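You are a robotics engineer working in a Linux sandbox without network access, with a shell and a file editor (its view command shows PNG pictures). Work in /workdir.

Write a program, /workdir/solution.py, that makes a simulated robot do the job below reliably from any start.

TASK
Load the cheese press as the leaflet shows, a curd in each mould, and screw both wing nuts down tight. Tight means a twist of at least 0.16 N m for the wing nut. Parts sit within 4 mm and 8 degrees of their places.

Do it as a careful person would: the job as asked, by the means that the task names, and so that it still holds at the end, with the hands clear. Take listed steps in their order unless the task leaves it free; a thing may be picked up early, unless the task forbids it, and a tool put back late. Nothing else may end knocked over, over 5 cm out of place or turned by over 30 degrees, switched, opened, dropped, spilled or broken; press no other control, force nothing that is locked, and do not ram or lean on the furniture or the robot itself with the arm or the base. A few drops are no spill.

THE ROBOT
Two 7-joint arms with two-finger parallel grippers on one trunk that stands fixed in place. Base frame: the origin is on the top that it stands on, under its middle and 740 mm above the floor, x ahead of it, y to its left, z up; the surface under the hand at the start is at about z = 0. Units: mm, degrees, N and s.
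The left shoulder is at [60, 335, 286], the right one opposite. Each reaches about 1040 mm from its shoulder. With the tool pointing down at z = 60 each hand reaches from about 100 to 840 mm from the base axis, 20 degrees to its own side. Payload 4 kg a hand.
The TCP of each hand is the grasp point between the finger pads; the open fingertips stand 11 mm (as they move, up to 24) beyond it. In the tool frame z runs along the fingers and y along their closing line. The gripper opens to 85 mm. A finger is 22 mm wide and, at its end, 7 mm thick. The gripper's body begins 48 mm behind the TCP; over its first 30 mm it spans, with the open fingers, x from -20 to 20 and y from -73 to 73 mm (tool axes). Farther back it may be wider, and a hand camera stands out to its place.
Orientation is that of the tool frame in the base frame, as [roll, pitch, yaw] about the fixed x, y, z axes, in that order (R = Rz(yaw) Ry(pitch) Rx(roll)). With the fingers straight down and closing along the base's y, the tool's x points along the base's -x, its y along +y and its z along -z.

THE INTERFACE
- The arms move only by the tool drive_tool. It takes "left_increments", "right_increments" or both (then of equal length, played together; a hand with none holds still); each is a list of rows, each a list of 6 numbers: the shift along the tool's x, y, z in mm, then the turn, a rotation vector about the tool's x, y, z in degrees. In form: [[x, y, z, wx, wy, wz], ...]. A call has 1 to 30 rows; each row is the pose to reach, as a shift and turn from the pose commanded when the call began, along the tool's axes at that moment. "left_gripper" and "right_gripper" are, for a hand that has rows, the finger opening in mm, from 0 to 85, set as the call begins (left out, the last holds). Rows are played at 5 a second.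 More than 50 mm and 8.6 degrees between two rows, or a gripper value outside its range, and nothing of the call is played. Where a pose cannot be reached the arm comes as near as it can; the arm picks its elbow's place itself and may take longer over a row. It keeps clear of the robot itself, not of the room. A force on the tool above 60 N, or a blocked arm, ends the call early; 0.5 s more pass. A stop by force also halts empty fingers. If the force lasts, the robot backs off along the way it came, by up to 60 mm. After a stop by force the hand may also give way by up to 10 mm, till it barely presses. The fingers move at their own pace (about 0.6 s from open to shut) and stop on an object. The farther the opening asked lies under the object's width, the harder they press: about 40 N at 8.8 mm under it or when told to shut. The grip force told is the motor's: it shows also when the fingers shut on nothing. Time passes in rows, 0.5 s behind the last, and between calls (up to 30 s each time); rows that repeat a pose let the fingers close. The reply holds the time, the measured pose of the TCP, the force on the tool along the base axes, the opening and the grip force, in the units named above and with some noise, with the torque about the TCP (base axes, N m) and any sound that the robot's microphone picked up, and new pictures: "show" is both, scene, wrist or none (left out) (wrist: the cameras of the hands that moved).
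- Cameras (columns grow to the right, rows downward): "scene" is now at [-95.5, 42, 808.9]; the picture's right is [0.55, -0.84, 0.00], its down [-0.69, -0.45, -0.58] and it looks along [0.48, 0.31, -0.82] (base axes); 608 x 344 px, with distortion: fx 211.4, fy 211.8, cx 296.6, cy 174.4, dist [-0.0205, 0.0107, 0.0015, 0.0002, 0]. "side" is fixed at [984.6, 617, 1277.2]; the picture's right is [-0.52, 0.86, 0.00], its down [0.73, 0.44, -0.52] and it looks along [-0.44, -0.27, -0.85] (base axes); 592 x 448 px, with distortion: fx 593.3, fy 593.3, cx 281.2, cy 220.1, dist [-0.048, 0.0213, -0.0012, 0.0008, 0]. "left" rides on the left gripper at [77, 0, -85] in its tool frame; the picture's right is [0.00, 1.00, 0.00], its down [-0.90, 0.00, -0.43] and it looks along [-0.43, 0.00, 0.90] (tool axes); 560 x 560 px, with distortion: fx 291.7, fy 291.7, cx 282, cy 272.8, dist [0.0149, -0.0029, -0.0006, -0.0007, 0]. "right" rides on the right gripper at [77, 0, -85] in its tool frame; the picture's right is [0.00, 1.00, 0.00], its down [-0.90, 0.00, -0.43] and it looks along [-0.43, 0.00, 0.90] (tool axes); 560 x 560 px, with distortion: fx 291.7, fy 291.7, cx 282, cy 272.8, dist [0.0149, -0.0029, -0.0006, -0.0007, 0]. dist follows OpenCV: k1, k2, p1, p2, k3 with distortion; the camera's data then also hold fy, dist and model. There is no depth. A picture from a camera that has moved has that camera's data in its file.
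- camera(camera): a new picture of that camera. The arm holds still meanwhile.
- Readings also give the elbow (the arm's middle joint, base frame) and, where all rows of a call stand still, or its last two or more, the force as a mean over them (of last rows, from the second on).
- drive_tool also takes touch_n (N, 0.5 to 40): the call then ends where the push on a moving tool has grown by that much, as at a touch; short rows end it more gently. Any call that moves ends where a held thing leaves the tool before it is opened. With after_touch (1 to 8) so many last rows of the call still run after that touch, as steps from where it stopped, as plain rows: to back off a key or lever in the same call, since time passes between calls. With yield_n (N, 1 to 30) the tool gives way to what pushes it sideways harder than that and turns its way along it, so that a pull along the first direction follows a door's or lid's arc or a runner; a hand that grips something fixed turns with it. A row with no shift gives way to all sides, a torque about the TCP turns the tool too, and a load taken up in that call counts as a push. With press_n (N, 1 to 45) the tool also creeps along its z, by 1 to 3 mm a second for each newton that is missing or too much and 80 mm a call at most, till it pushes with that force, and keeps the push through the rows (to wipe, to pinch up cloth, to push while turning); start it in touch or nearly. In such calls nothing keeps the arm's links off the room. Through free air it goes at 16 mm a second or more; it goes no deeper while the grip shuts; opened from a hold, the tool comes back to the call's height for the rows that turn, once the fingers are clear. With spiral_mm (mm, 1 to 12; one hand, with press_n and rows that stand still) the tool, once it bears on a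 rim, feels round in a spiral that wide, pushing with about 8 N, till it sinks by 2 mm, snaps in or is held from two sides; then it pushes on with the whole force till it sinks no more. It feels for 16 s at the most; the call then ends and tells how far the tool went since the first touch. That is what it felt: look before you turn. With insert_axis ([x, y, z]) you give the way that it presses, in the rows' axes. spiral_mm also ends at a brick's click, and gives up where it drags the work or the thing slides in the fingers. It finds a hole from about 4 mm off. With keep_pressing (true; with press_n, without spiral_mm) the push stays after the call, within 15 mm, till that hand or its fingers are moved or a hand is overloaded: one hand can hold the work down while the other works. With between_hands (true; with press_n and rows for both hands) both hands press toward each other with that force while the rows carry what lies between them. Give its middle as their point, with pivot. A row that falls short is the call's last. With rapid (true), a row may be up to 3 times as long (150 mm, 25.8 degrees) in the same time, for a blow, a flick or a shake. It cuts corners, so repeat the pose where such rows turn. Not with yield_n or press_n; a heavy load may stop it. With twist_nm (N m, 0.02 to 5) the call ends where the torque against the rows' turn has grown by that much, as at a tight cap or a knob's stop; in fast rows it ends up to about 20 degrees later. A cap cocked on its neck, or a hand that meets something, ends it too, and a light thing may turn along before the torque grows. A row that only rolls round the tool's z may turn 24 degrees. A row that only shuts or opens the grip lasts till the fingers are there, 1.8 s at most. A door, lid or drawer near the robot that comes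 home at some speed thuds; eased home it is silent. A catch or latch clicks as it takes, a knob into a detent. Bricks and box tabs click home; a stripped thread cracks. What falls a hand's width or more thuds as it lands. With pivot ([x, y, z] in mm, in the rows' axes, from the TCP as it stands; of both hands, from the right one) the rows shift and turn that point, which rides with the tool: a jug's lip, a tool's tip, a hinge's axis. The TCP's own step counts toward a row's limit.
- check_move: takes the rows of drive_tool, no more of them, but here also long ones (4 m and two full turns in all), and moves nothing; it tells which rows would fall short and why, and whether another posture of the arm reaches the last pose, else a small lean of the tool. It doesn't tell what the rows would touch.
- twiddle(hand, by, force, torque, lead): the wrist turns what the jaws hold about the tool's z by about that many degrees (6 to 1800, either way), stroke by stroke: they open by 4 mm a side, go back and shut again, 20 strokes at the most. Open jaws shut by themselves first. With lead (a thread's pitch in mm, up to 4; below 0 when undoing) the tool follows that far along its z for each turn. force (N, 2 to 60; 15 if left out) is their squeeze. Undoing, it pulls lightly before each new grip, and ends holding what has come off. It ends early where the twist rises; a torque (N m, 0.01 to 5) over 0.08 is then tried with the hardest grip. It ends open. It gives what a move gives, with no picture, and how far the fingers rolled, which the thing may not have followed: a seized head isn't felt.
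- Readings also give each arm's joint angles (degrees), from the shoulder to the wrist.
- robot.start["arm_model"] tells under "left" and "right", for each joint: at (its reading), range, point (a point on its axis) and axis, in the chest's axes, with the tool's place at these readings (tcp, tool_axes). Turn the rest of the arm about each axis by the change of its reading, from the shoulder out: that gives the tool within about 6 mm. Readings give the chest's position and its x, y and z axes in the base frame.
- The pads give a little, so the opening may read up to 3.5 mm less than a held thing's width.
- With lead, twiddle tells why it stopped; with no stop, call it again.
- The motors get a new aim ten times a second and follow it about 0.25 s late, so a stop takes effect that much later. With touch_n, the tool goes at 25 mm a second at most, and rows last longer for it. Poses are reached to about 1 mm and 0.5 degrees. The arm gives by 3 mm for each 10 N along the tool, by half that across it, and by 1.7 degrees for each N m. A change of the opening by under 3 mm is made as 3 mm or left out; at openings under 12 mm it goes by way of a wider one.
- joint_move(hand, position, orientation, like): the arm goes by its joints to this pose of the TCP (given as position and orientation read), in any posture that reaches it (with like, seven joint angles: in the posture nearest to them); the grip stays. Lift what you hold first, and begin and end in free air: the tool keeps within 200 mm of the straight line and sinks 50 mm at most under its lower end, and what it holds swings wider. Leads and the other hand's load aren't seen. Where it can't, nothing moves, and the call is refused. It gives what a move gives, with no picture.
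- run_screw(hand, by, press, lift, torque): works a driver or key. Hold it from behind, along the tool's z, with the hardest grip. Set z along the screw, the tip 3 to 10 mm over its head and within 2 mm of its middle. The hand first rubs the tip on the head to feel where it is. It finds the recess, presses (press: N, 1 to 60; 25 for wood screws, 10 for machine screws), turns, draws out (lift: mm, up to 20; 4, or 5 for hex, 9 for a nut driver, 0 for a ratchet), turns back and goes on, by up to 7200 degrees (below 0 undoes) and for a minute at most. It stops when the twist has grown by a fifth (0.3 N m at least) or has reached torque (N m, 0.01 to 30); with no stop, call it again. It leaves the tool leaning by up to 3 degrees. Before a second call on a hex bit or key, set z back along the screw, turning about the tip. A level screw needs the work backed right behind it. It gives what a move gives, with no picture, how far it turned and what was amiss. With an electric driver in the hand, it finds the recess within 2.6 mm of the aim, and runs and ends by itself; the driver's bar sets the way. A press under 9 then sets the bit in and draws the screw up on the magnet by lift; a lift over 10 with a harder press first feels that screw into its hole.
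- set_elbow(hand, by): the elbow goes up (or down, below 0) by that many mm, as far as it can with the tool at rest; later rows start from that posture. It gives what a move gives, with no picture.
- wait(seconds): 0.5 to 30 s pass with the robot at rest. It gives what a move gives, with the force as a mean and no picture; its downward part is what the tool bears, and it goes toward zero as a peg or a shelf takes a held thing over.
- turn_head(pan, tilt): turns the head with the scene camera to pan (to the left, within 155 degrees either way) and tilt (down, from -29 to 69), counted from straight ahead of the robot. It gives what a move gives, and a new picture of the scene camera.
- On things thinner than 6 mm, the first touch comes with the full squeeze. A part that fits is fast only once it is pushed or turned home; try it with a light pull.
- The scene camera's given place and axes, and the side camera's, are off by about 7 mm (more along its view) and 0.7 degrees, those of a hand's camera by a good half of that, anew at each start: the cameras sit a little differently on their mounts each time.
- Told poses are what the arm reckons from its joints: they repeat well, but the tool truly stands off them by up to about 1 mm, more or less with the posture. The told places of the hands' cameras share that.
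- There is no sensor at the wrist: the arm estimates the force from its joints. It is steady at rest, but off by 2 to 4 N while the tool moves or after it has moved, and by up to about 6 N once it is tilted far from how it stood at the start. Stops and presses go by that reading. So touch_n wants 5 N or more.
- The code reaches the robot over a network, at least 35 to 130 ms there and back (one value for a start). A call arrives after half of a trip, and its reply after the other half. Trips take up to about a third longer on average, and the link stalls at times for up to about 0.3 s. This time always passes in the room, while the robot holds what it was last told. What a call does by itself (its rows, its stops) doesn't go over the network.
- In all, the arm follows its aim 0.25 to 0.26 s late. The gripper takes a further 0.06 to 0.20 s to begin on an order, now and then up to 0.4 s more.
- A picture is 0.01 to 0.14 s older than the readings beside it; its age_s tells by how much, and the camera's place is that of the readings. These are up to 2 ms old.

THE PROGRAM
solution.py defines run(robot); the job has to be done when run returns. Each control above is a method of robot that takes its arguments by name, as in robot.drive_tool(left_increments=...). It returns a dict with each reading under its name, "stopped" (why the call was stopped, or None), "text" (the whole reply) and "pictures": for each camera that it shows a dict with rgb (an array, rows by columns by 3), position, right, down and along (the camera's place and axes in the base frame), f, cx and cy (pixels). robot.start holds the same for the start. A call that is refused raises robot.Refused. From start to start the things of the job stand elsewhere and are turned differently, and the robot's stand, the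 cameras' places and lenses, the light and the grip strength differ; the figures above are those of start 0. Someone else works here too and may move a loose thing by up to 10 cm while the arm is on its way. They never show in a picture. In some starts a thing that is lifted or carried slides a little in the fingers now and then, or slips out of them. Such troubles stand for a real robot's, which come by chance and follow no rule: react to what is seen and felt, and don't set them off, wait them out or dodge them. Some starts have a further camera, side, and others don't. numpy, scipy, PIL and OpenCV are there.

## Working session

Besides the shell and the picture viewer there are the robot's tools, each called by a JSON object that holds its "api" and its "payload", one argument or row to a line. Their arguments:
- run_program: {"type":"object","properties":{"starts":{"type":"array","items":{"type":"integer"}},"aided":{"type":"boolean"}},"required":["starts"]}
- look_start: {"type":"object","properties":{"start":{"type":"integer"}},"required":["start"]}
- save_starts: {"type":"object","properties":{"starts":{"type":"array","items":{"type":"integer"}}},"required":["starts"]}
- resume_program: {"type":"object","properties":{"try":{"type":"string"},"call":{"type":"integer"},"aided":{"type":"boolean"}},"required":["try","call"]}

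Start 0 reads:
time: 0.0
left_position: [464.5, 543.8, 270.2]
left_orientation: [-180.0, 0.0, 179.9]
left_ft_force: [0.0, 0.0, 0.0]
left_wrist_torque: [0.0, 0.0, 0.0]
left_gripper_width: 85.2
left_grasp_force: 0.0
left_joint angles: [-4.5, 24.0, 35.1, 86.7, -14.1, 73.8, -138.7]
left_elbow: [232.9, 350.0, 669.2]
right_position: [376.2, 10.7, 300.3]
right_orientation: [180.0, 0.0, -180.0]
right_ft_force: [0.0, 0.0, 0.0]
right_wrist_torque: [0.0, 0.0, 0.0]
right_gripper_width: 85.2
right_grasp_force: 0.0
right_joint angles: [47.0, 22.0, 0.0, 80.2, 0.0, 77.8, 133.0]
right_elbow: [171.0, -219.0, 676.0]
chest position: [0.1, -0.0, 285.8]
chest axes: [[1.0, -0.0005, 0.0], [0.0005, 1.0, 0.0], [0.0, 0.0, 1.0]]
head pan, tilt: [33.1, 54.8]
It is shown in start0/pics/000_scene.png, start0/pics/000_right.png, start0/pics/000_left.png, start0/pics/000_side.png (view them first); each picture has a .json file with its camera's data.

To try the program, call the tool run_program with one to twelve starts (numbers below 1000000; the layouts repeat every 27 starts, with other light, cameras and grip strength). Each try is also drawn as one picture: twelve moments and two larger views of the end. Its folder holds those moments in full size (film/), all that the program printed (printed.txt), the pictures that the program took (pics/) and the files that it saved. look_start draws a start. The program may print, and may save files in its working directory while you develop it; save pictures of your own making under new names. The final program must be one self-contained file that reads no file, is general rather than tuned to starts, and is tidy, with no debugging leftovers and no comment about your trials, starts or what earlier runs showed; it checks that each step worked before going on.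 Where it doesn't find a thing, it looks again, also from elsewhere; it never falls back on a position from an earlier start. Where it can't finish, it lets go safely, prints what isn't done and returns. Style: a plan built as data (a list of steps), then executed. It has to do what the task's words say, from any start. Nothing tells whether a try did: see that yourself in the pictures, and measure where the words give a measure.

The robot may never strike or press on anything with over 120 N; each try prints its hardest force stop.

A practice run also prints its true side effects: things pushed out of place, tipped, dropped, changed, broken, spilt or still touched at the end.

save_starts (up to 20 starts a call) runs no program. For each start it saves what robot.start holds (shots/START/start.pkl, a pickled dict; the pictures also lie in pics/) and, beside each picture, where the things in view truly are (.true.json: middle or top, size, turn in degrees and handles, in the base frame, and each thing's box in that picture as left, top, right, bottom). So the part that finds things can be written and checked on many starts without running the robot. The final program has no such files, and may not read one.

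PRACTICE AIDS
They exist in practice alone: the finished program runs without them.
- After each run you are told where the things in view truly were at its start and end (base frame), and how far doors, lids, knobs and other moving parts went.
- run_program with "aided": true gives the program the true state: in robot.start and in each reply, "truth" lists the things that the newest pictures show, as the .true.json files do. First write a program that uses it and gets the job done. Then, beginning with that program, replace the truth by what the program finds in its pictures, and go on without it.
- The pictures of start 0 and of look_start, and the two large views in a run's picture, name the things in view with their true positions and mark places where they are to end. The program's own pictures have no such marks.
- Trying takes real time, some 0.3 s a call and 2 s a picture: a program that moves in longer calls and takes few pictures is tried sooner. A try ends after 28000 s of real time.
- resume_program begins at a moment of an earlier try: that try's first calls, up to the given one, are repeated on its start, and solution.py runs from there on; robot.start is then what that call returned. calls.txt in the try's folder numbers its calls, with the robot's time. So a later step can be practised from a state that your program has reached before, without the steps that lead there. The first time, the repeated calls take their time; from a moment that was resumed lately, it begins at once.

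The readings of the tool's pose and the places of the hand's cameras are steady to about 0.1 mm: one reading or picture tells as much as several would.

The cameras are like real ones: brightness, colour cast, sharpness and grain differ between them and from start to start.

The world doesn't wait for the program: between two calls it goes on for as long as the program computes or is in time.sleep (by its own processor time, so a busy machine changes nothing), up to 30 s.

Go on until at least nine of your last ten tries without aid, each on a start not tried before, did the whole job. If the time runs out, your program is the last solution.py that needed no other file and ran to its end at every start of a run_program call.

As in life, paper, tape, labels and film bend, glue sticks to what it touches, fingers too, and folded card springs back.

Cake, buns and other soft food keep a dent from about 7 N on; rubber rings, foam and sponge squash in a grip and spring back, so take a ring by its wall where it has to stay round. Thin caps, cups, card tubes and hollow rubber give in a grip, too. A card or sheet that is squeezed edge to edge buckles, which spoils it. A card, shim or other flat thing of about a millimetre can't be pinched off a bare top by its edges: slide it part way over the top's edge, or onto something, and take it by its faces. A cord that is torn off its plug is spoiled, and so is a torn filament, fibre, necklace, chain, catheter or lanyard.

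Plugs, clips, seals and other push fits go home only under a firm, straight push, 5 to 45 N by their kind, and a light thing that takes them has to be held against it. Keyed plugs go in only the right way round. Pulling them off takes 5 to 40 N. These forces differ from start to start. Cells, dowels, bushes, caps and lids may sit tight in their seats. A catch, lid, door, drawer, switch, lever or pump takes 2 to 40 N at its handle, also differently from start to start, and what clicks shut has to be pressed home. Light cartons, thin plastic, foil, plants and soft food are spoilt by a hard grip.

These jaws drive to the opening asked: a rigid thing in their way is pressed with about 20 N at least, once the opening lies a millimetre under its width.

```bash
cd /workdir; ls -laR . | head -50; cat start0/pics/*.json
```

```text
.:
total 16
drwxr-xr-x  4 agent agent 4096 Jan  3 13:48 .
drwxr-xr-x 22 root  root  4096 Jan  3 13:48 ..
drwxr-xr-x  2 agent agent 4096 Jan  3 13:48 pics
drwxr-xr-x  3 agent agent 4096 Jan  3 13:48 start0

./pics:
total 8
drwxr-xr-x 2 agent agent 4096 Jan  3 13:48 .
drwxr-xr-x 4 agent agent 4096 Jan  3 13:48 ..

./start0:
total 12
drwxr-xr-x 3 agent agent 4096 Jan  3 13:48 .
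drwxr-xr-x 4 agent agent 4096 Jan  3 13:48 ..
drwxr-xr-x 2 agent agent 4096 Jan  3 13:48 pics

./start0/pics:
total 1512
drwxr-xr-x 2 agent agent   4096 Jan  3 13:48 .
drwxr-xr-x 3 agent agent   4096 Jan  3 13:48 ..
-rw-r--r-- 1 agent agent    273 Jan  1  1970 000_left.json
-rw-r--r-- 1 agent agent 385065 Jan  1  1970 000_left.png
-rw-r--r-- 1 agent agent    273 Jan  1  1970 000_right.json
-rw-r--r-- 1 agent agent 399669 Jan  1  1970 000_right.png
-rw-r--r-- 1 agent agent    272 Jan  1  1970 000_scene.json
-rw-r--r-- 1 agent agent 343384 Jan  1  1970 000_scene.png
-rw-r--r-- 1 agent agent    274 Jan  1  1970 000_side.json
-rw-r--r-- 1 agent agent 387134 Jan  1  1970 000_side.png
{"position": [386.4, 544.5, 354.7], "right": [0.0018, 1.0, -0.0007], "down": [0.9029, -0.0014, 0.4299], "along": [0.4299, -0.0014, -0.9029], "f": 291.7, "cx": 282.0, "cy": 272.8, "fy": 291.7, "dist": [0.0149, -0.0029, -0.0006, -0.0007, 0], "model": "radial", "age_s": 0.05}{"position": [300.1, 11.6, 385.4], "right": [0.0015, 1.0, -0.0001], "down": [0.9025, -0.0012, 0.4307], "along": [0.4307, -0.0007, -0.9025], "f": 291.7, "cx": 282.0, "cy": 272.8, "fy": 291.7, "dist": [0.0149, -0.0029, -0.0006, -0.0007, 0], "model": "radial", "age_s": 0.048}{"position": [-95.5, 42.0, 808.9], "right": [0.5454, -0.8382, 0.0], "down": [-0.6853, -0.4459, -0.5759], "along": [0.4827, 0.3141, -0.8175], "f": 211.4, "cx": 296.6, "cy": 174.4, "fy": 211.8, "dist": [-0.0205, 0.0107, 0.0015, 0.0002, 0], "model": "radial", "age_s": 0.038}{"position": [984.6, 617.0, 1277.2], "right": [-0.5183, 0.8552, 0.0], "down": [0.7308, 0.4429, -0.5194], "along": [-0.4442, -0.2692, -0.8545], "f": 593.3, "cx": 281.2, "cy": 220.1, "fy": 593.3, "dist": [-0.048, 0.0213, -0.0012, 0.0008, 0], "model": "radial", "age_s": 0.083}
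```

View /workdir/start0/pics/000_scene.png

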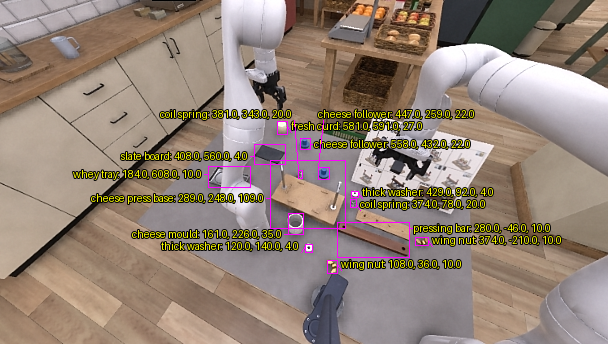

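View /workdir/start0/pics/000_right.png

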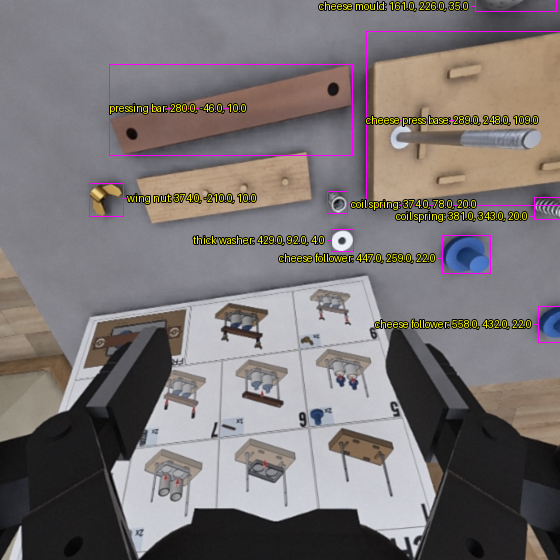

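View /workdir/start0/pics/000_left.png

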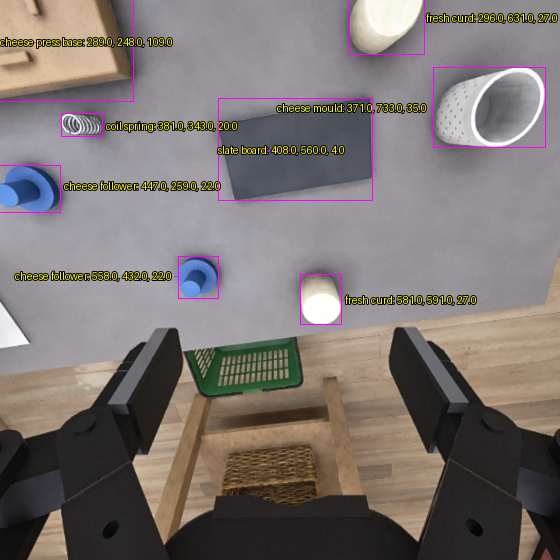

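View /workdir/start0/pics/000_side.png

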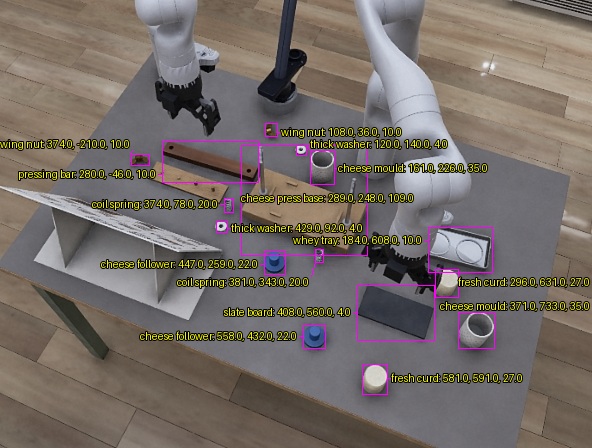

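{"api": "save_starts", "payload": {
  "starts": [0,1,2,3,4,5,6,7,8,9,10,11,12,13]
}}

```text
shots/0: start.pkl, pics/000_scene.true.json, pics/000_right.true.json, pics/000_left.true.json, pics/000_side.true.json
shots/1: start.pkl, pics/000_scene.true.json, pics/000_right.true.json, pics/000_left.true.json, pics/000_side.true.json
shots/2: start.pkl, pics/000_scene.true.json, pics/000_right.true.json, pics/000_left.true.json, pics/000_side.true.json
shots/3: start.pkl, pics/000_scene.true.json, pics/000_right.true.json, pics/000_left.true.json, pics/000_side.true.json
shots/4: start.pkl, pics/000_scene.true.json, pics/000_right.true.json, pics/000_left.true.json, pics/000_side.true.json
shots/5: start.pkl, pics/000_scene.true.json, pics/000_right.true.json, pics/000_left.true.json, pics/000_side.true.json
shots/6: start.pkl, pics/000_scene.true.json, pics/000_right.true.json, pics/000_left.true.json, pics/000_side.true.json
shots/7: start.pkl, pics/000_scene.true.json, pics/000_right.true.json, pics/000_left.true.json, pics/000_side.true.json
shots/8: start.pkl, pics/000_scene.true.json, pics/000_right.true.json, pics/000_left.true.json, pics/000_side.true.json
shots/9: start.pkl, pics/000_scene.true.json, pics/000_right.true.json, pics/000_left.true.json, pics/000_side.true.json
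shots/10: start.pkl, pics/000_scene.true.json, pics/000_right.true.json, pics/000_left.true.json, pics/000_side.true.json
shots/11: start.pkl, pics/000_scene.true.json, pics/000_right.true.json, pics/000_left.true.json, pics/000_side.true.json
shots/12: start.pkl, pics/000_scene.true.json, pics/000_right.true.json, pics/000_left.true.json, pics/000_side.true.json
shots/13: start.pkl, pics/000_scene.true.json, pics/000_right.true.json, pics/000_left.true.json, pics/000_side.true.json
```

{"api": "look_start", "payload": {
  "start": 1
}}

```text
time: 0.0
left_position: [453.4, 78.6, 306.2]
left_orientation: [-179.9, 0.1, 180.0]
left_ft_force: [0.0, 0.0, 0.0]
left_wrist_torque: [0.0, 0.0, 0.0]
left_gripper_width: 85.1
left_grasp_force: 0.1
left_joint angles: [2.2, 30.1, -51.2, 77.8, 23.2, 82.8, 127.7]
left_elbow: [267.0, 330.1, 652.0]
right_position: [461.0, -289.0, 279.5]
right_orientation: [-180.0, 0.1, 179.9]
right_ft_force: [0.0, 0.0, 0.0]
right_wrist_torque: [0.0, 0.0, 0.0]
right_gripper_width: 85.1
right_grasp_force: 0.0
right_joint angles: [-42.9, 40.9, -87.3, 93.2, 41.1, 85.7, 132.8]
right_elbow: [250.8, -523.0, 607.9]
chest position: [-0.0, -0.1, 285.9]
chest axes: [[1.0, 0.0002, 0.0], [-0.0002, 1.0, 0.0], [0.0, 0.0, 1.0]]
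head pan, tilt: [-14.3, 65.7]
pictures: runs/002_start1/pics/000_scene.png, runs/002_start1/pics/000_right.png, runs/002_start1/pics/000_left.png, runs/002_start1/pics/000_side.png
```

```bash
nproc; free -g; python3 -c "import cv2,scipy,numpy,sys;print(cv2.__version__,scipy.__version__,numpy.__version__,sys.version)"; pip list 2>/dev/null
```

```text
2
               total        used        free      shared  buff/cache   available
Mem:               3           0           3           0           0           3
Swap:              0           0           0
4.12.0 1.16.1 2.3.5 3.13.15 (main, Aug  5 2026, 12:25:43) [GCC 15.3.0]
```

```bash
cd /workdir; cat shots/0/pics/000_side.true.json; echo; python3 -c "
import pickle
s=pickle.load(open('shots/0/start.pkl','rb'))
for k,v in s.items():
    if k=='pictures':
        for n,p in v.items(): print(n,{a:(b if a!='rgb' else b.shape) for a,b in p.items()})
    else: print(k,repr(v))
"
```

```text
{"time_s": 0.0, "things": [{"name": "cheese press base", "centre": [289.0, 248.0, 109.0], "size": [280.0, 140.0, 217.0], "yaw": -82.0, "tilt": 0, "foot_top_z": [0.0, 217.0], "box": [241, 145, 367, 255]}, {"name": "whey tray", "centre": [184.0, 608.0, 10.0], "size": [170.0, 90.0, 20.0], "yaw": 105.0, "tilt": 0, "foot_top_z": [0.0, 20.0], "box": [428, 227, 492, 272]}, {"name": "pressing bar", "centre": [280.0, -46.0, 10.0], "size": [260.0, 36.0, 20.0], "yaw": -79.0, "tilt": 0, "foot_top_z": [0.0, 20.0], "box": [162, 141, 258, 182]}, {"name": "cheese mould", "centre": [161.0, 226.0, 35.0], "size": [58.0, 58.0, 70.0], "yaw": -164.0, "tilt": 0, "foot_top_z": [0.0, 70.0], "box": [310, 150, 334, 184]}, {"name": "fresh curd", "centre": [296.0, 631.0, 27.0], "size": [48.0, 48.0, 54.0], "yaw": -3.0, "tilt": 0, "foot_top_z": [0.0, 54.0], "box":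 [435, 269, 458, 297]}, {"name": "cheese follower", "centre": [558.0, 432.0, 22.0], "size": [50.0, 50.0, 44.0], "yaw": -135.0, "tilt": 0, "foot_top_z": [0.0, 44.0], "box": [303, 325, 325, 348]}, {"name": "coil spring", "centre": [374.0, 78.0, 20.0], "size": [19.0, 19.0, 40.0], "yaw": 10.0, "tilt": 0, "foot_top_z": [0.0, 40.0], "box": [224, 198, 233, 212]}, {"name": "thick washer", "centre": [429.0, 92.0, 4.0], "size": [28.0, 27.0, 8.0], "yaw": 111.0, "tilt": 0, "foot_top_z": [0.0, 8.0], "box": [216, 221, 227, 232]}, {"name": "cheese mould", "centre": [371.0, 733.0, 35.0], "size": [58.0, 58.0, 70.0], "yaw": 138.0, "tilt": 0, "foot_top_z": [0.0, 70.0], "box": [458, 312, 494, 348]}, {"name": "fresh curd", "centre": [581.0, 591.0, 27.0], "size": [48.0, 48.0, 54.0], "yaw": -85.0, "tilt": 0, "foot_top_z": [0.0, 54.0], "box": [362, 364, 387, 394]}, {"name": "cheese follower", "centre": [447.0, 259.0, 22.0], "size": [50.0, 50.0, 44.0], "yaw": 43.0, "tilt": 0, "foot_top_z": [0.0, 44.0], "box": [264, 251, 285, 274]}, {"name": "coil spring", "centre": [381.0, 343.0, 20.0], "size": [19.0, 19.0, 40.0], "yaw": -25.0, "tilt": 0, "foot_top_z": [0.0, 40.0], "box": [315, 249, 323, 262]}, {"name": "thick washer", "centre": [120.0, 140.0, 4.0], "size": [28.0, 27.0, 8.0], "yaw": 52.0, "tilt": 0, "foot_top_z": [0.0, 8.0], "box": [296, 145, 306, 155]}, {"name": "wing nut", "centre": [108.0, 36.0, 10.0], "size": [48.0, 19.0, 24.0], "yaw": -127.0, "tilt": 90, "foot_top_z": [0.0, 19.0], "box": [265, 123, 277, 136]}, {"name": "wing nut", "centre": [374.0, -210.0, 10.0], "size": [48.0, 19.0, 24.0], "yaw": 133.0, "tilt": 90, "foot_top_z": [0.0, 19.0], "box": [131, 154, 149, 165]}, {"name": "slate board", "centre": [408.0, 560.0, 4.0], "size": [160.0, 80.0, 8.0], "yaw": -81.0, "tilt": 0, "foot_top_z":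 [0.0, 8.0], "box": [357, 285, 434, 340]}]}
stopped None
text 'time: 0.0\nleft_position: [464.5, 543.8, 270.2]\nleft_orientation: [-180.0, 0.0, 179.9]\nleft_ft_force: [0.0, 0.0, 0.0]\nleft_wrist_torque: [0.0, 0.0, 0.0]\nleft_gripper_width: 85.2\nleft_grasp_force: 0.0\nleft_joint angles: [-4.5, 24.0, 35.1, 86.7, -14.1, 73.8, -138.7]\nleft_elbow: [232.9, 350.0, 669.2]\nright_position: [376.2, 10.7, 300.3]\nright_orientation: [180.0, 0.0, -180.0]\nright_ft_force: [0.0, 0.0, 0.0]\nright_wrist_torque: [0.0, 0.0, 0.0]\nright_gripper_width: 85.2\nright_grasp_force: 0.0\nright_joint angles: [47.0, 22.0, 0.0, 80.2, 0.0, 77.8, 133.0]\nright_elbow: [171.0, -219.0, 676.0]\nchest position: [0.1, -0.0, 285.8]\nchest axes: [[1.0, -0.0005, 0.0], [0.0005, 1.0, 0.0], [0.0, 0.0, 1.0]]\nhead pan, tilt: [33.1, 54.8]'
time 0.0
left_position [464.5, 543.8, 270.2]
left_orientation [-180.0, 0.0, 179.9]
left_ft_force [0.0, 0.0, 0.0]
left_wrist_torque [0.0, 0.0, 0.0]
left_gripper_width 85.2
left_grasp_force 0.0
left_joint angles [-4.5, 24.0, 35.1, 86.7, -14.1, 73.8, -138.7]
left_elbow [232.9, 350.0, 669.2]
right_position [376.2, 10.7, 300.3]
right_orientation [180.0, 0.0, -180.0]
right_ft_force [0.0, 0.0, 0.0]
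right_wrist_torque [0.0, 0.0, 0.0]
right_gripper_width 85.2
right_grasp_force 0.0
right_joint angles [47.0, 22.0, 0.0, 80.2, 0.0, 77.8, 133.0]
right_elbow [171.0, -219.0, 676.0]
chest position [0.1, -0.0, 285.8]
chest axes [[1.0, -0.0005, 0.0], [0.0005, 1.0, 0.0], [0.0, 0.0, 1.0]]
head pan, tilt [33.1, 54.8]
scene {'position': array([-95.5,  42. , 808.9]), 'right': array([ 0.5454, -0.8382,  0.    ]), 'down': array([-0.6853, -0.4459, -0.5759]), 'along': array([ 0.4827,  0.3141, -0.8175]), 'f': 211.4, 'cx': 296.6, 'cy': 174.4, 'fy': 211.8, 'dist': array([-0.0205,  0.0107,  0.0015,  0.0002,  0.    ]), 'model': 'radial', 'age_s': 0.038, 'rgb': (344, 608, 3)}
right {'position': array([300.1,  11.6, 385.4]), 'right': array([ 1.5e-03,  1.0e+00, -1.0e-04]), 'down': array([ 0.9025, -0.0012,  0.4307]), 'along': array([ 4.307e-01, -7.000e-04, -9.025e-01]), 'f': 291.7, 'cx': 282.0, 'cy': 272.8, 'fy': 291.7, 'dist': array([ 0.0149, -0.0029, -0.0006, -0.0007,  0.    ]), 'model': 'radial', 'age_s': 0.048, 'rgb': (560, 560, 3)}
left {'position': array([386.4, 544.5, 354.7]), 'right': array([ 1.8e-03,  1.0e+00, -7.0e-04]), 'down': array([ 0.9029, -0.0014,  0.4299]), 'along': array([ 0.4299, -0.0014, -0.9029]), 'f': 291.7, 'cx': 282.0, 'cy': 272.8, 'fy': 291.7, 'dist': array([ 0.0149, -0.0029, -0.0006, -0.0007,  0.    ]), 'model': 'radial', 'age_s': 0.05, 'rgb': (560, 560, 3)}
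side {'position': array([ 984.6,  617. , 1277.2]), 'right': array([-0.5183,  0.8552,  0.    ]), 'down': array([ 0.7308,  0.4429, -0.5194]), 'along': array([-0.4442, -0.2692, -0.8545]), 'f': 593.3, 'cx': 281.2, 'cy': 220.1, 'fy': 593.3, 'dist': array([-0.048 ,  0.0213, -0.0012,  0.0008,  0.    ]), 'model': 'radial', 'age_s': 0.083, 'rgb': (448, 592, 3)}
arm_model {'left': {'at': [-4.51, 23.96, 35.1, 86.68, -14.07, 73.84, -138.74], 'range': [[-175.0, 175.0], [-126.0, 126.0], [-175.0, 175.0], [2.0, 145.0], [-175.0, 175.0], [-117.0, 117.0], [-175.0, 175.0]], 'point': [[60.0, 330.0, -128.3], [59.6, 335.4, 0.0], [144.2, 348.4, 192.3], [233.2, 350.2, 383.1], [387.5, 477.2, 323.5], [464.1, 544.1, 294.0], [464.2, 544.0, 126.5]], 'axis': [[0.0, 0.0, -1.0], [-0.0787, 0.9969, 0.0], [0.4048, 0.032, 0.9138], [-0.5883, 0.7742, 0.2335], [0.7223, 0.6329, -0.2787], [-0.659, 0.7521, 0.0001], [-0.0003, -0.0002, -1.0]], 'slides': [False, False, False, False, False, False, False], 'tcp': [464.1, 543.9, -15.5], 'tool_axes': [[-1.0, 0.0006, 0.0003], [0.0006, 1.0, -0.0002], [-0.0003, -0.0002, -1.0]]}, 'right': {'at': [46.98, 21.97, 0.0, 80.19, 0.0, 77.82, 132.99], 'range': [[-175.0, 175.0], [-126.0, 126.0], [-175.0, 175.0], [2.0, 145.0], [-175.0, 175.0], [-117.0, 117.0], [-175.0, 175.0]], 'point': [[60.0, -330.0, -128.3], [63.9, -333.7, 0.0], [122.3, -280.5, 195.1], [171.3, -218.6, 390.2], [305.6, -65.2, 346.3], [376.2, 10.6, 324.0], [376.1, 10.8, 156.6]], 'axis': [[0.0, 0.0, 1.0], [-0.7312, 0.6822, 0.0], [-0.2552, -0.2735, -0.9274], [-0.7312, 0.6822, 0.0], [-0.6668, -0.7148, 0.2106], [-0.7312, 0.6822, 0.0001], [-0.0002, -0.0003, 1.0]], 'slides': [False, False, False, False, False, False, False], 'tcp': [376.1, 10.8, 14.5], 'tool_axes': [[-1.0, 0.0004, -0.0002], [0.0004, 1.0, 0.0003], [0.0002, 0.0003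, -1.0]]}}
```

View /workdir/runs/002_start1/pics/000_scene.png

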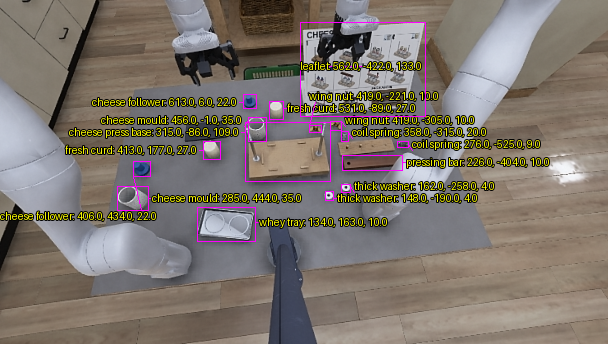

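{"api": "save_starts", "payload": {
  "starts": [14,15,16,17,18,19,20,21,22,23,24,25,26]
}}

```text
shots/14: start.pkl, pics/000_scene.true.json, pics/000_right.true.json, pics/000_left.true.json, pics/000_side.true.json
shots/15: start.pkl, pics/000_scene.true.json, pics/000_right.true.json, pics/000_left.true.json, pics/000_side.true.json
shots/16: start.pkl, pics/000_scene.true.json, pics/000_right.true.json, pics/000_left.true.json, pics/000_side.true.json
shots/17: start.pkl, pics/000_scene.true.json, pics/000_right.true.json, pics/000_left.true.json, pics/000_side.true.json
shots/18: start.pkl, pics/000_scene.true.json, pics/000_right.true.json, pics/000_left.true.json, pics/000_side.true.json
shots/19: start.pkl, pics/000_scene.true.json, pics/000_right.true.json, pics/000_left.true.json, pics/000_side.true.json
shots/20: start.pkl, pics/000_scene.true.json, pics/000_right.true.json, pics/000_left.true.json, pics/000_side.true.json
shots/21: start.pkl, pics/000_scene.true.json, pics/000_right.true.json, pics/000_left.true.json, pics/000_side.true.json
shots/22: start.pkl, pics/000_scene.true.json, pics/000_right.true.json, pics/000_left.true.json, pics/000_side.true.json
shots/23: start.pkl, pics/000_scene.true.json, pics/000_right.true.json, pics/000_left.true.json, pics/000_side.true.json
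shots/24: start.pkl, pics/000_scene.true.json, pics/000_right.true.json, pics/000_left.true.json, pics/000_side.true.json
shots/25: start.pkl, pics/000_scene.true.json, pics/000_right.true.json, pics/000_left.true.json, pics/000_side.true.json
shots/26: start.pkl, pics/000_scene.true.json, pics/000_right.true.json, pics/000_left.true.json, pics/000_side.true.json
```

```bash
cd /workdir; cat > lay.py <<'E'
import json,glob,pickle,sys
for s in sorted(map(int,[p.split('/')[1] for p in glob.glob('shots/*')])):
    if len(sys.argv)>1 and str(s) not in sys.argv[1:]: continue
    st=pickle.load(open(f'shots/{s}/start.pkl','rb'))
    T={}
    for f in glob.glob(f'shots/{s}/pics/*.true.json'):
        for t in json.load(open(f))['things']:
            T[(t['name'],tuple(t['centre']))]=t
    print('==',s,list(st['pictures']),st['left_position'],st['right_position'],st['chest position'],st['head pan, tilt'])
    for k in sorted(T):
        t=T[k];print('  ',t['name'],[int(v) for v in t['centre']],[int(v) for v in t['size']],t['yaw'],t['tilt'],{a:b for a,b in t.items() if a not in('name','centre','size','yaw','tilt','box','foot_top_z')} or '')
E
python3 lay.py 0 1 2 3 4 5
```

```text
== 0 ['scene', 'right', 'left', 'side'] [464.5, 543.8, 270.2] [376.2, 10.7, 300.3] [0.1, -0.0, 285.8] [33.1, 54.8]
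   cheese follower [447, 259, 22] [50, 50, 44] 43.0 0 
   cheese follower [558, 432, 22] [50, 50, 44] -135.0 0 
   cheese mould [161, 226, 35] [58, 58, 70] -164.0 0 
   cheese mould [371, 733, 35] [58, 58, 70] 138.0 0 
   cheese press base [289, 248, 109] [280, 140, 217] -82.0 0 
   coil spring [374, 78, 20] [19, 19, 40] 10.0 0 
   coil spring [381, 343, 20] [19, 19, 40] -25.0 0 
   fresh curd [296, 631, 27] [48, 48, 54] -3.0 0 
   fresh curd [581, 591, 27] [48, 48, 54] -85.0 0 
   pressing bar [280, -46, 10] [260, 36, 20] -79.0 0 
   slate board [408, 560, 4] [160, 80, 8] -81.0 0 
   thick washer [120, 140, 4] [28, 27, 8] 52.0 0 
   thick washer [429, 92, 4] [28, 27, 8] 111.0 0 
   whey tray [184, 608, 10] [170, 90, 20] 105.0 0 
   wing nut [108, 36, 10] [48, 19, 24] -127.0 90 
   wing nut [374, -210, 10] [48, 19, 24] 133.0 90 
== 1 ['scene', 'right', 'left', 'side'] [453.4, 78.6, 306.2] [461.0, -289.0, 279.5] [-0.0, -0.1, 285.9] [-14.3, 65.7]
   cheese follower [406, 434, 22] [50, 50, 44] -20.0 0 
   cheese follower [613, 6, 22] [50, 50, 44] 99.0 0 
   cheese mould [285, 444, 35] [58, 58, 70] 37.0 0 
   cheese mould [456, -1, 35] [58, 58, 70] 14.0 0 
   cheese press base [315, -86, 109] [280, 140, 217] -99.0 0 
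   coil spring [276, -525, 9] [19, 19, 40] -29.0 90 
   coil spring [358, -315, 20] [19, 19, 40] -120.0 0 
   fresh curd [413, 177, 27] [48, 48, 54] -156.0 0 
   fresh curd [531, -89, 27] [48, 48, 54] 27.0 0 
   leaflet [562, -422, 133] [420, 193, 265] -98.0 0 
   pressing bar [226, -404, 10] [260, 36, 20] -99.0 0 
   thick washer [148, -190, 4] [28, 27, 8] -13.0 0 
   thick washer [162, -258, 4] [28, 27, 8] 14.0 0 
   whey tray [134, 163, 10] [170, 90, 20] -109.0 0 
   wing nut [419, -305, 10] [48, 19, 24] -133.0 90 
   wing nut [419, -221, 10] [48, 19, 24] -111.0 90 
== 2 ['scene', 'right', 'left', 'side'] [418.7, 189.2, 343.7] [504.0, -204.8, 270.3] [0.1, 0.1, 285.8] [2.5, 59.6]
   cheese follower [166, 281, 22] [50, 50, 44] 78.0 0 
   cheese follower [285, 285, 22] [50, 50, 44] -157.0 0 
   cheese mould [213, 496, 35] [58, 58, 70] 67.0 0 
   cheese mould [669, 225, 35] [58, 58, 70] -88.0 0 
   cheese press base [344, -106, 109] [280, 140, 217] -179.0 0 
   coil spring [305, -250, 20] [19, 19, 40] -173.0 0 
   coil spring [405, -503, 20] [19, 19, 40] -106.0 0 
   fresh curd [330, 381, 27] [48, 48, 54] 73.0 0 
   fresh curd [524, 427, 27] [48, 48, 54] -5.0 0 
   leaflet [646, -322, 133] [420, 193, 265] -85.0 0 
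   pressing bar [263, -373, 10] [260, 36, 20] -87.0 0 
   thick washer [325, -459, 4] [28, 27, 8] 104.0 0 
   thick washer [442, -278, 4] [28, 27, 8] 115.0 0 
   whey tray [213, 117, 10] [170, 90, 20] -154.0 0 
   wing nut [464, -359, 10] [48, 19, 24] 120.0 90 
   wing nut [466, -209, 10] [48, 19, 24] -6.0 90 
== 3 ['scene', 'right', 'left', 'side'] [401.7, 554.6, 362.4] [368.7, 71.9, 349.4] [-0.2, -0.0, 285.7] [15.8, 62.5]
   cheese follower [381, 367, 22] [50, 50, 44] -68.0 0 
   cheese follower [514, 206, 22] [50, 50, 44] 15.0 0 
   cheese mould [322, 632, 35] [58, 58, 70] -84.0 0 
   cheese mould [387, 482, 35] [58, 58, 70] -109.0 0 
   cheese press base [318, 122, 109] [280, 140, 217] 77.0 0 
   coil spring [120, -111, 20] [19, 19, 40] -51.0 0 
   coil spring [400, -290, 20] [19, 19, 40] -137.0 0 
   fresh curd [161, 350, 27] [48, 48, 54] 154.0 0 
   fresh curd [591, 444, 27] [48, 48, 54] -145.0 0 
   pressing bar [254, -272, 10] [260, 36, 20] 85.0 0 
   slate board [486, 433, 4] [160, 80, 8] -90.0 0 
   thick washer [57, -92, 4] [28, 27, 8] 3.0 0 
   thick washer [88, -7, 4] [28, 27, 8] -122.0 0 
   whey tray [281, 419, 10] [170, 90, 20] -92.0 0 
   wing nut [248, -72, 10] [48, 19, 24] -101.0 90 
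   wing nut [457, 119, 10] [48, 19, 24] 62.0 90 
== 4 ['scene', 'right', 'left', 'side'] [421.0, 494.7, 279.0] [375.3, 19.9, 343.7] [0.1, -0.2, 285.8] [10.6, 69.3]
   cheese follower [432, -8, 22] [50, 50, 44] 139.0 0 
   cheese follower [572, 59, 22] [50, 50, 44] 172.0 0 
   cheese mould [370, 272, 35] [58, 58, 70] -105.0 0 
   cheese mould [429, 431, 35] [58, 58, 70] 39.0 0 
   cheese press base [285, 55, 109] [280, 140, 217] -101.0 0 
   coil spring [167, 58, 20] [19, 19, 40] -8.0 0 
   coil spring [292, -274, 20] [19, 19, 40] 33.0 0 
   fresh curd [281, 308, 27] [48, 48, 54] 42.0 0 
   fresh curd [466, 105, 27] [48, 48, 54] -57.0 0 
   pressing bar [31, -127, 10] [260, 36, 20] 178.0 0 
   slate board [506, 308, 4] [160, 80, 8] -103.0 0 
   thick washer [250, -210, 8] [28, 27, 8] -119.0 19 
   thick washer [289, -423, 4] [28, 27, 8] 92.0 0 
   whey tray [283, 457, 10] [170, 90, 20] 81.0 0 
   wing nut [329, -160, 10] [48, 19, 24] 39.0 90 
   wing nut [367, -95, 10] [48, 19, 24] -111.0 90 
== 5 ['scene', 'right', 'left', 'side'] [366.4, 84.0, 344.5] [481.0, -253.4, 285.3] [0.1, -0.0, 285.9] [-3.3, 61.3]
   cheese follower [422, 0, 22] [50, 50, 44] -22.0 0 
   cheese follower [492, 150, 22] [50, 50, 44] 129.0 0 
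   cheese mould [17, 112, 35] [58, 58, 70] -110.0 0 
   cheese mould [128, 19, 35] [58, 58, 70] 28.0 0 
   cheese press base [550, -134, 109] [280, 140, 217] 91.0 0 
   coil spring [396, -168, 20] [19, 19, 40] 105.0 0 
   coil spring [784, -95, 20] [19, 19, 40] 9.0 0 
   fresh curd [253, 108, 35] [48, 48, 54] 131.0 0 
   fresh curd [438, 257, 27] [48, 48, 54] -38.0 0 
   pressing bar [793, -164, 10] [260, 36, 20] 7.0 0 
   slate board [201, 123, 4] [160, 80, 8] -4.0 0 
   thick washer [698, -26, 12] [28, 27, 8] -54.0 0 
   thick washer [708, -261, 4] [28, 27, 8] -103.0 0 
   whey tray [202, -196, 10] [170, 90, 20] 145.0 0 
   wing nut [796, 20, 10] [48, 19, 24] 8.0 90 
   wing nut [994, -93, 10] [48, 19, 24] -88.0 90 
```

```bash
cd /workdir; cat > lay2.py <<'E'
import json,glob,pickle,sys
ab={'cheese follower':'F','cheese mould':'M','cheese press base':'BASE','coil spring':'S','fresh curd':'C','leaflet':'L','pressing bar':'BAR','thick washer':'W','whey tray':'T','wing nut':'N','slate board':'slate'}
for s in sorted(map(int,[p.split('/')[1] for p in glob.glob('shots/*')])):
    if len(sys.argv)>1 and str(s) not in sys.argv[1:]: continue
    st=pickle.load(open(f'shots/{s}/start.pkl','rb'))
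    T={}
    for f in glob.glob(f'shots/{s}/pics/*.true.json'):
        for t in json.load(open(f))['things']:
            T[(t['name'],tuple(t['centre']))]=t
    o=[]
    for k in sorted(T):
        t=T[k];n=ab.get(t['name'],t['name']);c=[int(v) for v in t['centre']]
        x=f"{n}({c[0]},{c[1]},{c[2]})"
        if n in('BASE','BAR','T','L'): x+=f"y{t['yaw']:.0f}"
        if t['tilt'] and not (n=='N' and t['tilt']==90): x+=f"t{t['tilt']}"
        if n=='N' and t['tilt']!=90: x+='!'
        o.append(x)
    print(s,len(st['pictures']),' '.join(o))
E
python3 lay2.py $(seq 6 26)
```

```text
6 4 F(406,304,22) F(457,-10,22) M(200,188,35) M(584,213,35) BASE(318,-13,109)y-91 S(156,-169,20) S(218,-466,20) C(446,448,27) C(540,79,27) BAR(150,-352,10)y89 slate(495,253,4) W(224,-183,4) W(340,-311,12) T(282,394,10)y-95 N(479,-158,10) N(507,-81,10)
7 4 F(366,276,22) F(472,64,22) M(86,144,35) M(219,43,35) BASE(552,-160,109)y-164 S(521,197,20) S(554,119,20) C(275,330,27) C(377,29,27) BAR(804,-233,10)y74 slate(231,146,4) W(619,25,4) W(885,83,4) T(182,-161,10)y64 N(771,127,10) N(781,70,10)
8 4 F(383,417,22) F(575,247,22) M(506,673,35) M(624,488,35) BASE(292,203,109)y-96 S(59,92,20) S(340,-272,20) C(429,190,27) C(453,273,27) L(570,-107,133)y-96 BAR(208,-101,10)y-90 W(85,202,4) W(401,-241,4) T(220,533,10)y9 N(155,177,10) N(373,-158,10)
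9 4 F(491,-62,22) F(532,42,22) M(173,306,35) M(386,207,35) BASE(261,-180,109)y-93 S(413,-129,20) S(542,-597,20) C(323,368,27) C(526,261,35) BAR(355,-496,10)y-78 slate(505,193,4) W(499,-535,9)t22 W(609,-525,4) T(214,102,10)y102 N(213,-426,10) N(518,-291,10)
10 4 F(352,78,22) F(616,-21,22) M(111,-111,35) M(381,167,35) BASE(326,-154,109)y-76 S(386,-538,28) S(503,-24,20) C(482,-111,27) C(598,146,27) BAR(224,-598,10)y69 slate(475,108,4) W(182,-329,4) W(453,-359,4) T(161,142,10)y33 N(384,-657,10) N(447,-575,10)
11 4 F(247,44,22) F(457,115,22) M(45,133,35) M(86,-49,35) BASE(525,-132,109)y-108 S(666,-21,20) S(813,1,20) C(312,-262,27) C(535,99,27) BAR(815,-207,10)y-16 slate(240,135,4) W(652,-241,4) W(761,-104,12) T(246,-74,10)y-13 N(786,-338,10) N(957,-110,10)
12 4 F(493,212,22) F(592,240,22) M(363,639,35) M(485,599,35) BASE(309,162,109)y-107 S(169,-92,28) S(479,119,20) C(592,549,27) C(630,333,27) BAR(77,-137,10)y81 slate(518,420,4) W(131,121,4) W(308,-223,4) T(282,474,10)y2 N(341,-151,10) N(404,-15,10)
13 4 F(156,99,22) F(213,394,22) M(360,522,35) M(508,331,35) BASE(317,182,109)y-87 S(452,125,20) S(455,69,20) C(359,403,27) C(471,214,27) L(596,-133,133)y-88 BAR(273,-132,10)y-88 W(192,-124,4) W(469,-195,4) T(145,515,10)y164 N(84,-10,10) N(422,-144,10)
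14 4 F(95,-63,22) F(497,-98,22) M(218,344,35) M(498,23,35) BASE(265,-132,109)y-79 S(297,-309,20) S(506,-602,20) C(291,110,27) C(344,308,27) BAR(228,-554,10)y-100 slate(372,168,4) W(325,-537,8)t18 W(433,-440,4) T(86,164,10)y23 N(444,-525,10) N(464,-362,10)
15 4 F(453,-6,22) F(477,-84,22) M(256,321,35) M(358,139,35) BASE(333,-115,109)y-84 S(458,-344,20) S(509,-194,20) C(467,390,27) C(612,57,27) L(671,-344,133)y-83 BAR(304,-446,10)y110 W(173,-444,4) W(418,-536,11)t33 T(118,147,10)y93 N(166,-197,10) N(520,-408,10)
16 4 F(187,147,22) F(511,433,22) M(265,574,35) M(430,526,35) BASE(338,130,109)y-104 S(465,46,20) S(552,14,20) C(530,139,27) C(573,301,35) peg board(290,-180,12) BAR(215,-190,10)y-103 W(94,-204,4) W(158,65,4) T(336,411,10)y-3 N(335,-330,10) N(409,-100,10)
17 4 F(201,-69,22) F(571,-227,22) M(426,290,35) M(461,183,35) BASE(367,-173,109)y-79 S(203,-175,20) S(228,-332,20) C(399,87,27) C(628,103,27) L(643,-501,133)y-86 BAR(324,-533,10)y-82 W(459,-468,4) W(545,-153,4) T(184,127,10)y-130 N(153,-305,10) N(468,-642,10)
18 4 F(451,277,22) F(528,129,22) M(275,619,35) M(404,523,35) BASE(267,216,109)y104 S(171,7,20) S(363,23,20) C(552,385,33)t20 C(644,504,31)t12 peg board(327,-119,12) BAR(240,-152,10)y-93 W(396,-294,4) W(433,156,4) T(203,460,10)y179 N(406,-38,10) N(422,100,10)
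19 4 F(271,473,22) F(391,246,22) M(30,224,35) M(318,739,35) BASE(253,247,109)y-77 S(124,101,20) S(153,64,20) C(384,665,27) C(415,384,27) peg board(334,-44,12) BAR(253,-71,10)y-78 W(308,-74,10)t30 W(418,99,4) T(93,548,10)y31 N(91,-71,10) N(446,17,10)
20 4 F(490,222,22) F(509,36,22) M(428,429,35) M(431,531,35) BASE(315,147,109)y-110 S(159,65,20) S(273,-323,20) C(350,625,27) C(666,161,27) BAR(179,-142,10)y-101 slate(538,401,4) W(275,-234,12) W(324,-270,4) T(258,483,10)y151 N(92,126,10) N(417,11,10)
21 4 F(174,148,22) F(294,303,22) M(361,713,35) M(602,476,35) BASE(493,189,109)y7 S(398,-317,20) S(452,23,20) C(254,646,27) C(394,367,27) BAR(145,-127,10)y-64 slate(494,473,4) W(422,-191,4) W(430,-54,4) T(245,504,10)y-177 N(257,87,10) N(494,-158,10)
22 4 F(412,-11,22) F(489,55,22) M(237,276,35) M(364,352,35) BASE(248,-103,109)y-83 S(413,-163,20) S(509,-571,20) C(478,322,27) C(580,136,27) BAR(324,-476,10)y99 slate(438,184,4) W(366,-284,4) W(413,-396,12) T(212,154,10)y-168 N(210,-341,10) N(488,-229,10)
23 4 F(551,207,22) F(591,-55,22) M(247,323,35) M(329,363,35) BASE(257,-141,109)y-68 S(316,-324,20) S(479,-320,20) C(478,-81,27) C(560,92,27) L(657,-351,133)y-81 BAR(247,-472,10)y-100 W(440,-248,4) W(508,-588,4) T(221,122,10)y46 N(458,-375,10) N(477,-484,10)
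24 4 F(28,-126,22) F(544,-133,22) M(301,42,35) M(438,332,35) BASE(276,-171,109)y-93 S(323,-511,28) S(388,-353,20) C(407,-122,27) C(465,-20,35) L(543,-461,133)y-90 BAR(72,-440,10)y-15 W(393,-584,4) W(413,-489,4) T(126,151,10)y-134 N(102,-195,10) N(389,-251,10)
25 4 F(96,-41,22) F(504,258,22) M(37,154,35) M(255,549,35) BASE(316,83,109)y16 S(216,-53,20) S(456,-6,20) C(374,466,27) C(489,396,27) BAR(312,-327,10)y-81 slate(364,333,4) W(400,-175,4) W(459,-307,4) T(215,314,10)y-53 N(67,-187,10) N(568,31,10)
26 4 F(361,216,22) F(430,-8,22) M(107,83,35) M(531,39,35) BASE(349,-248,109)y166 S(586,-156,20) S(638,-153,20) C(18,-113,27) C(74,204,27) peg board(667,-320,12) BAR(655,-411,10)y-35 W(686,-179,4) W(828,-341,4) T(125,-188,10)y-124 N(380,-70,10) N(571,-429,10)
```

```bash
cd /workdir; mkdir -p v; cat > mont.py <<'E'
import sys,cv2,numpy as np
out=sys.argv[1];cols=int(sys.argv[2]);sc=float(sys.argv[3]);fs=sys.argv[4:]
ims=[cv2.imread(f) for f in fs]
ims=[cv2.resize(i,None,fx=sc,fy=sc,interpolation=cv2.INTER_CUBIC if sc>1 else cv2.INTER_AREA) for i in ims]
h=max(i.shape[0] for i in ims);w=max(i.shape[1] for i in ims)
rows=(len(ims)+cols-1)//cols
M=np.zeros((rows*h,cols*w,3),np.uint8)
for k,i in enumerate(ims):
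    M[k//cols*h:k//cols*h+i.shape[0],k%cols*w:k%cols*w+i.shape[1]]=i
    cv2.putText(M,'/'.join(fs[k].split('/')[-3::2])[-30:],(k%cols*w+2,k//cols*h+12),0,0.45,(0,255,255),1)
cv2.imwrite(out,M)
E
python3 mont.py v/a.png 3 1 shots/{2,5,7,11,18,26}/pics/000_side.png; ls shots/0/pics
```

```text
000_left.json
000_left.png
000_left.true.json
000_right.json
000_right.png
000_right.true.json
000_scene.json
000_scene.png
000_scene.true.json
000_side.json
000_side.png
000_side.true.json
```

View /workdir/v/a.png

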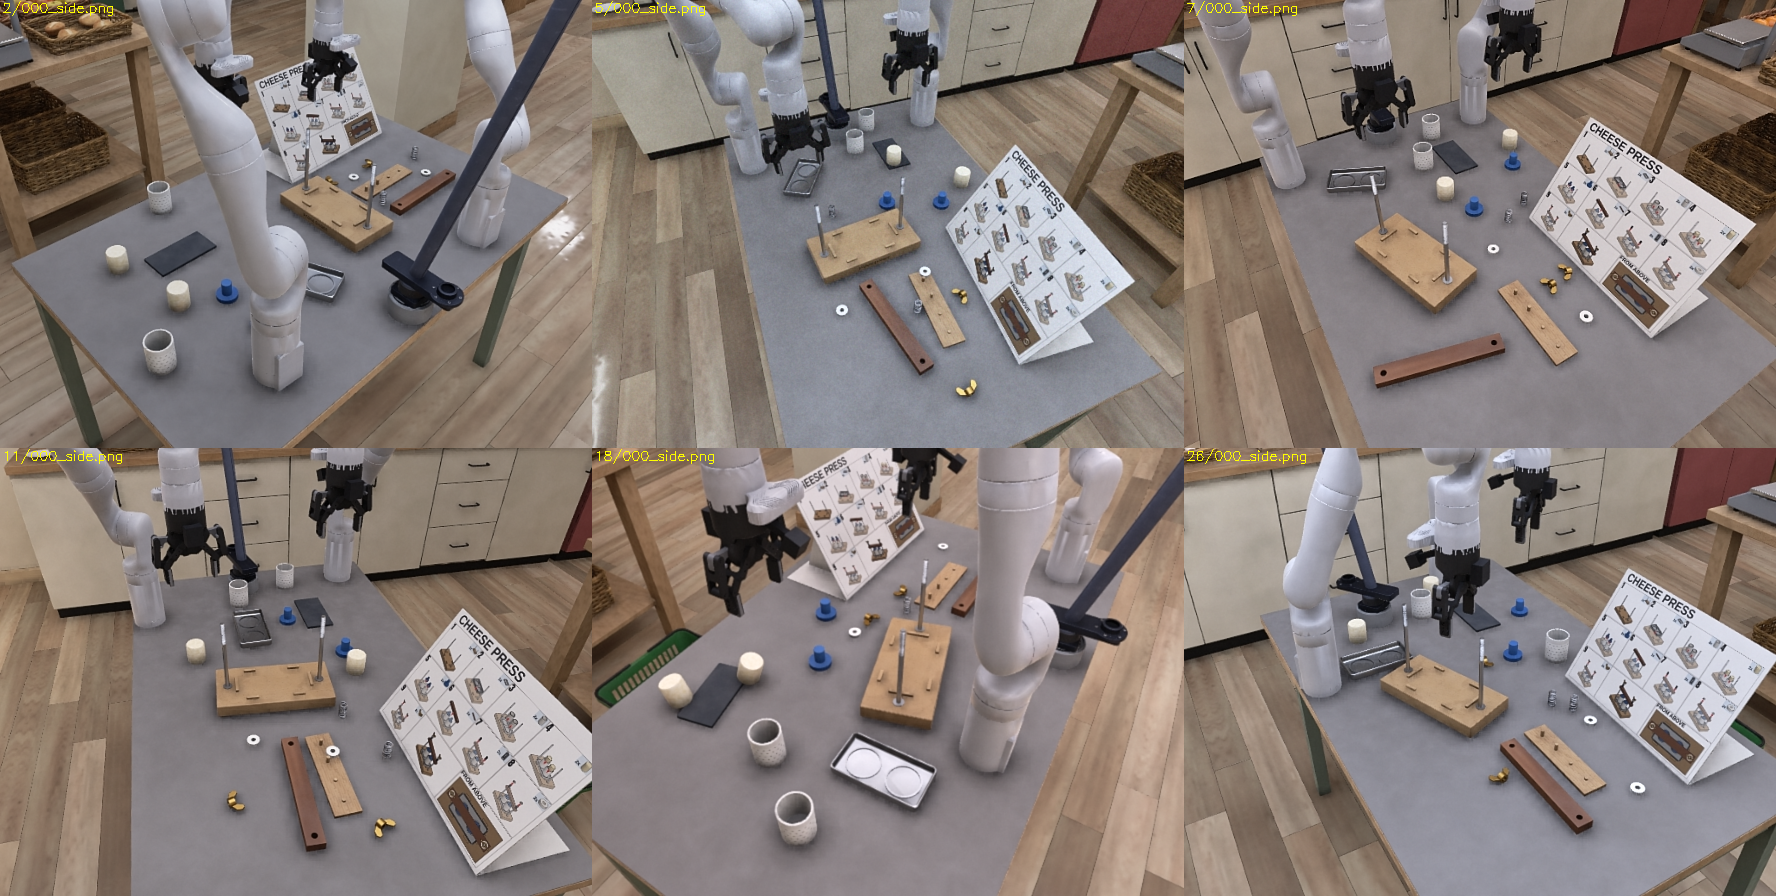

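```bash
cd /workdir; cat > exlib.py <<'E'
import numpy as np, cv2, json
from scipy.spatial.transform import Rotation as Rot
def rpy(o): return Rot.from_euler('xyz',o,degrees=True).as_matrix()
def Rz(a): return Rot.from_euler('z',a,degrees=True).as_matrix()
DOWN=np.diag([-1.,1,-1])
def down(yaw,lean=0): return Rz(yaw)@DOWN@Rot.from_euler('y',lean,degrees=True).as_matrix()
class A:
    def __init__(s,robot): s.r=robot; s.last=robot.start
    def pose(s,h): return np.array(s.last[h+'_position'],float),rpy(s.last[h+'_orientation'])
    def rows(s,h,p,R,step=45,ang=8):
        p0,R0=s.pose(h); R=R0 if R is None else R
        d=R0.T@(np.array(p,float)-p0); w=Rot.from_matrix(R0.T@R).as_rotvec(degrees=True)
        n=int(max(1,np.ceil(np.linalg.norm(d)/step),np.ceil(np.linalg.norm(w)/ang)))
        return [[float(v) for v in np.r_[d,w]*(i+1)/n] for i in range(n)]
    def go(s,h,p,R=None,grip=None,step=45,hold=1,ang=8,**k):
        while True:
            rows=s.rows(h,p,R,step,ang); more=len(rows)>30-hold
            rows=rows[:30-hold]; rows+=[rows[-1]]*hold
            if grip is not None: k[h+'_gripper']=grip
            s.last=s.r.drive_tool(**{h+'_increments':rows},**k)
            if not more or s.last['stopped']: break
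        s.say(h); return s.last
    def say(s,h):
        l=s.last; print(round(l['time'],1),h,l[h+'_position'],l[h+'_orientation'],'F',l[h+'_ft_force'],'T',l[h+'_wrist_torque'],'w',l[h+'_gripper_width'],l[h+'_grasp_force'],l['stopped'] or '')
    def grip(s,h,w,n=2):
        s.last=s.r.drive_tool(**{h+'_increments':[[0]*6]*n,h+'_gripper':w}); s.say(h); return s.last
    def pic(s,h): return s.r.camera(camera=h)
E
cat > e1.py <<'E'
def run(robot):
    a=A(robot)
    print(robot.start.keys())
    h='right'
    for p,l in [((400,-400,300),35),((440,-400,250),35),((450,-310,220),35),((430,-500,220),35),((440,-320,150),35),((420,-490,150),35)]:
        a.go(h,p,down(-8,l-10))
        a.pic(h)
    print(a.last['text'])
    r=robot.turn_head(pan=-35,tilt=45)
    print(r['text'])
    print(robot.check_move(right_increments=[[0,0,0,0,0,0],[-700,0,0,0,0,0]]))
E
cat exlib.py e1.py > solution.py; python3 -c "
exec(open('exlib.py').read()); print(down(0,30))"
```

```text
[[-0.8660254  0.        -0.5      ]
 [ 0.         1.         0.       ]
 [ 0.5        0.        -0.8660254]]
```

```bash
cd /workdir; cat > e1.py <<'E'
def run(robot):
    a=A(robot)
    print(robot.start.keys())
    h='right'
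    for p,l in [((400,-330,330),0),((430,-400,290),-30),((470,-310,270),-30),((450,-490,270),-30),((440,-310,190),-30),((420,-490,190),-30)]:
        a.go(h,p,down(-8,l))
        a.pic(h)
    print(a.last['text'])
    print(a.last.keys())
    r=robot.turn_head(pan=-35,tilt=45)
    print(r['text'])
    print(robot.check_move(right_increments=[[0,0,0,0,0,0],[-700,0,0,0,0,0]]))
E
cat exlib.py e1.py > solution.py
```

```text
(no output)
```

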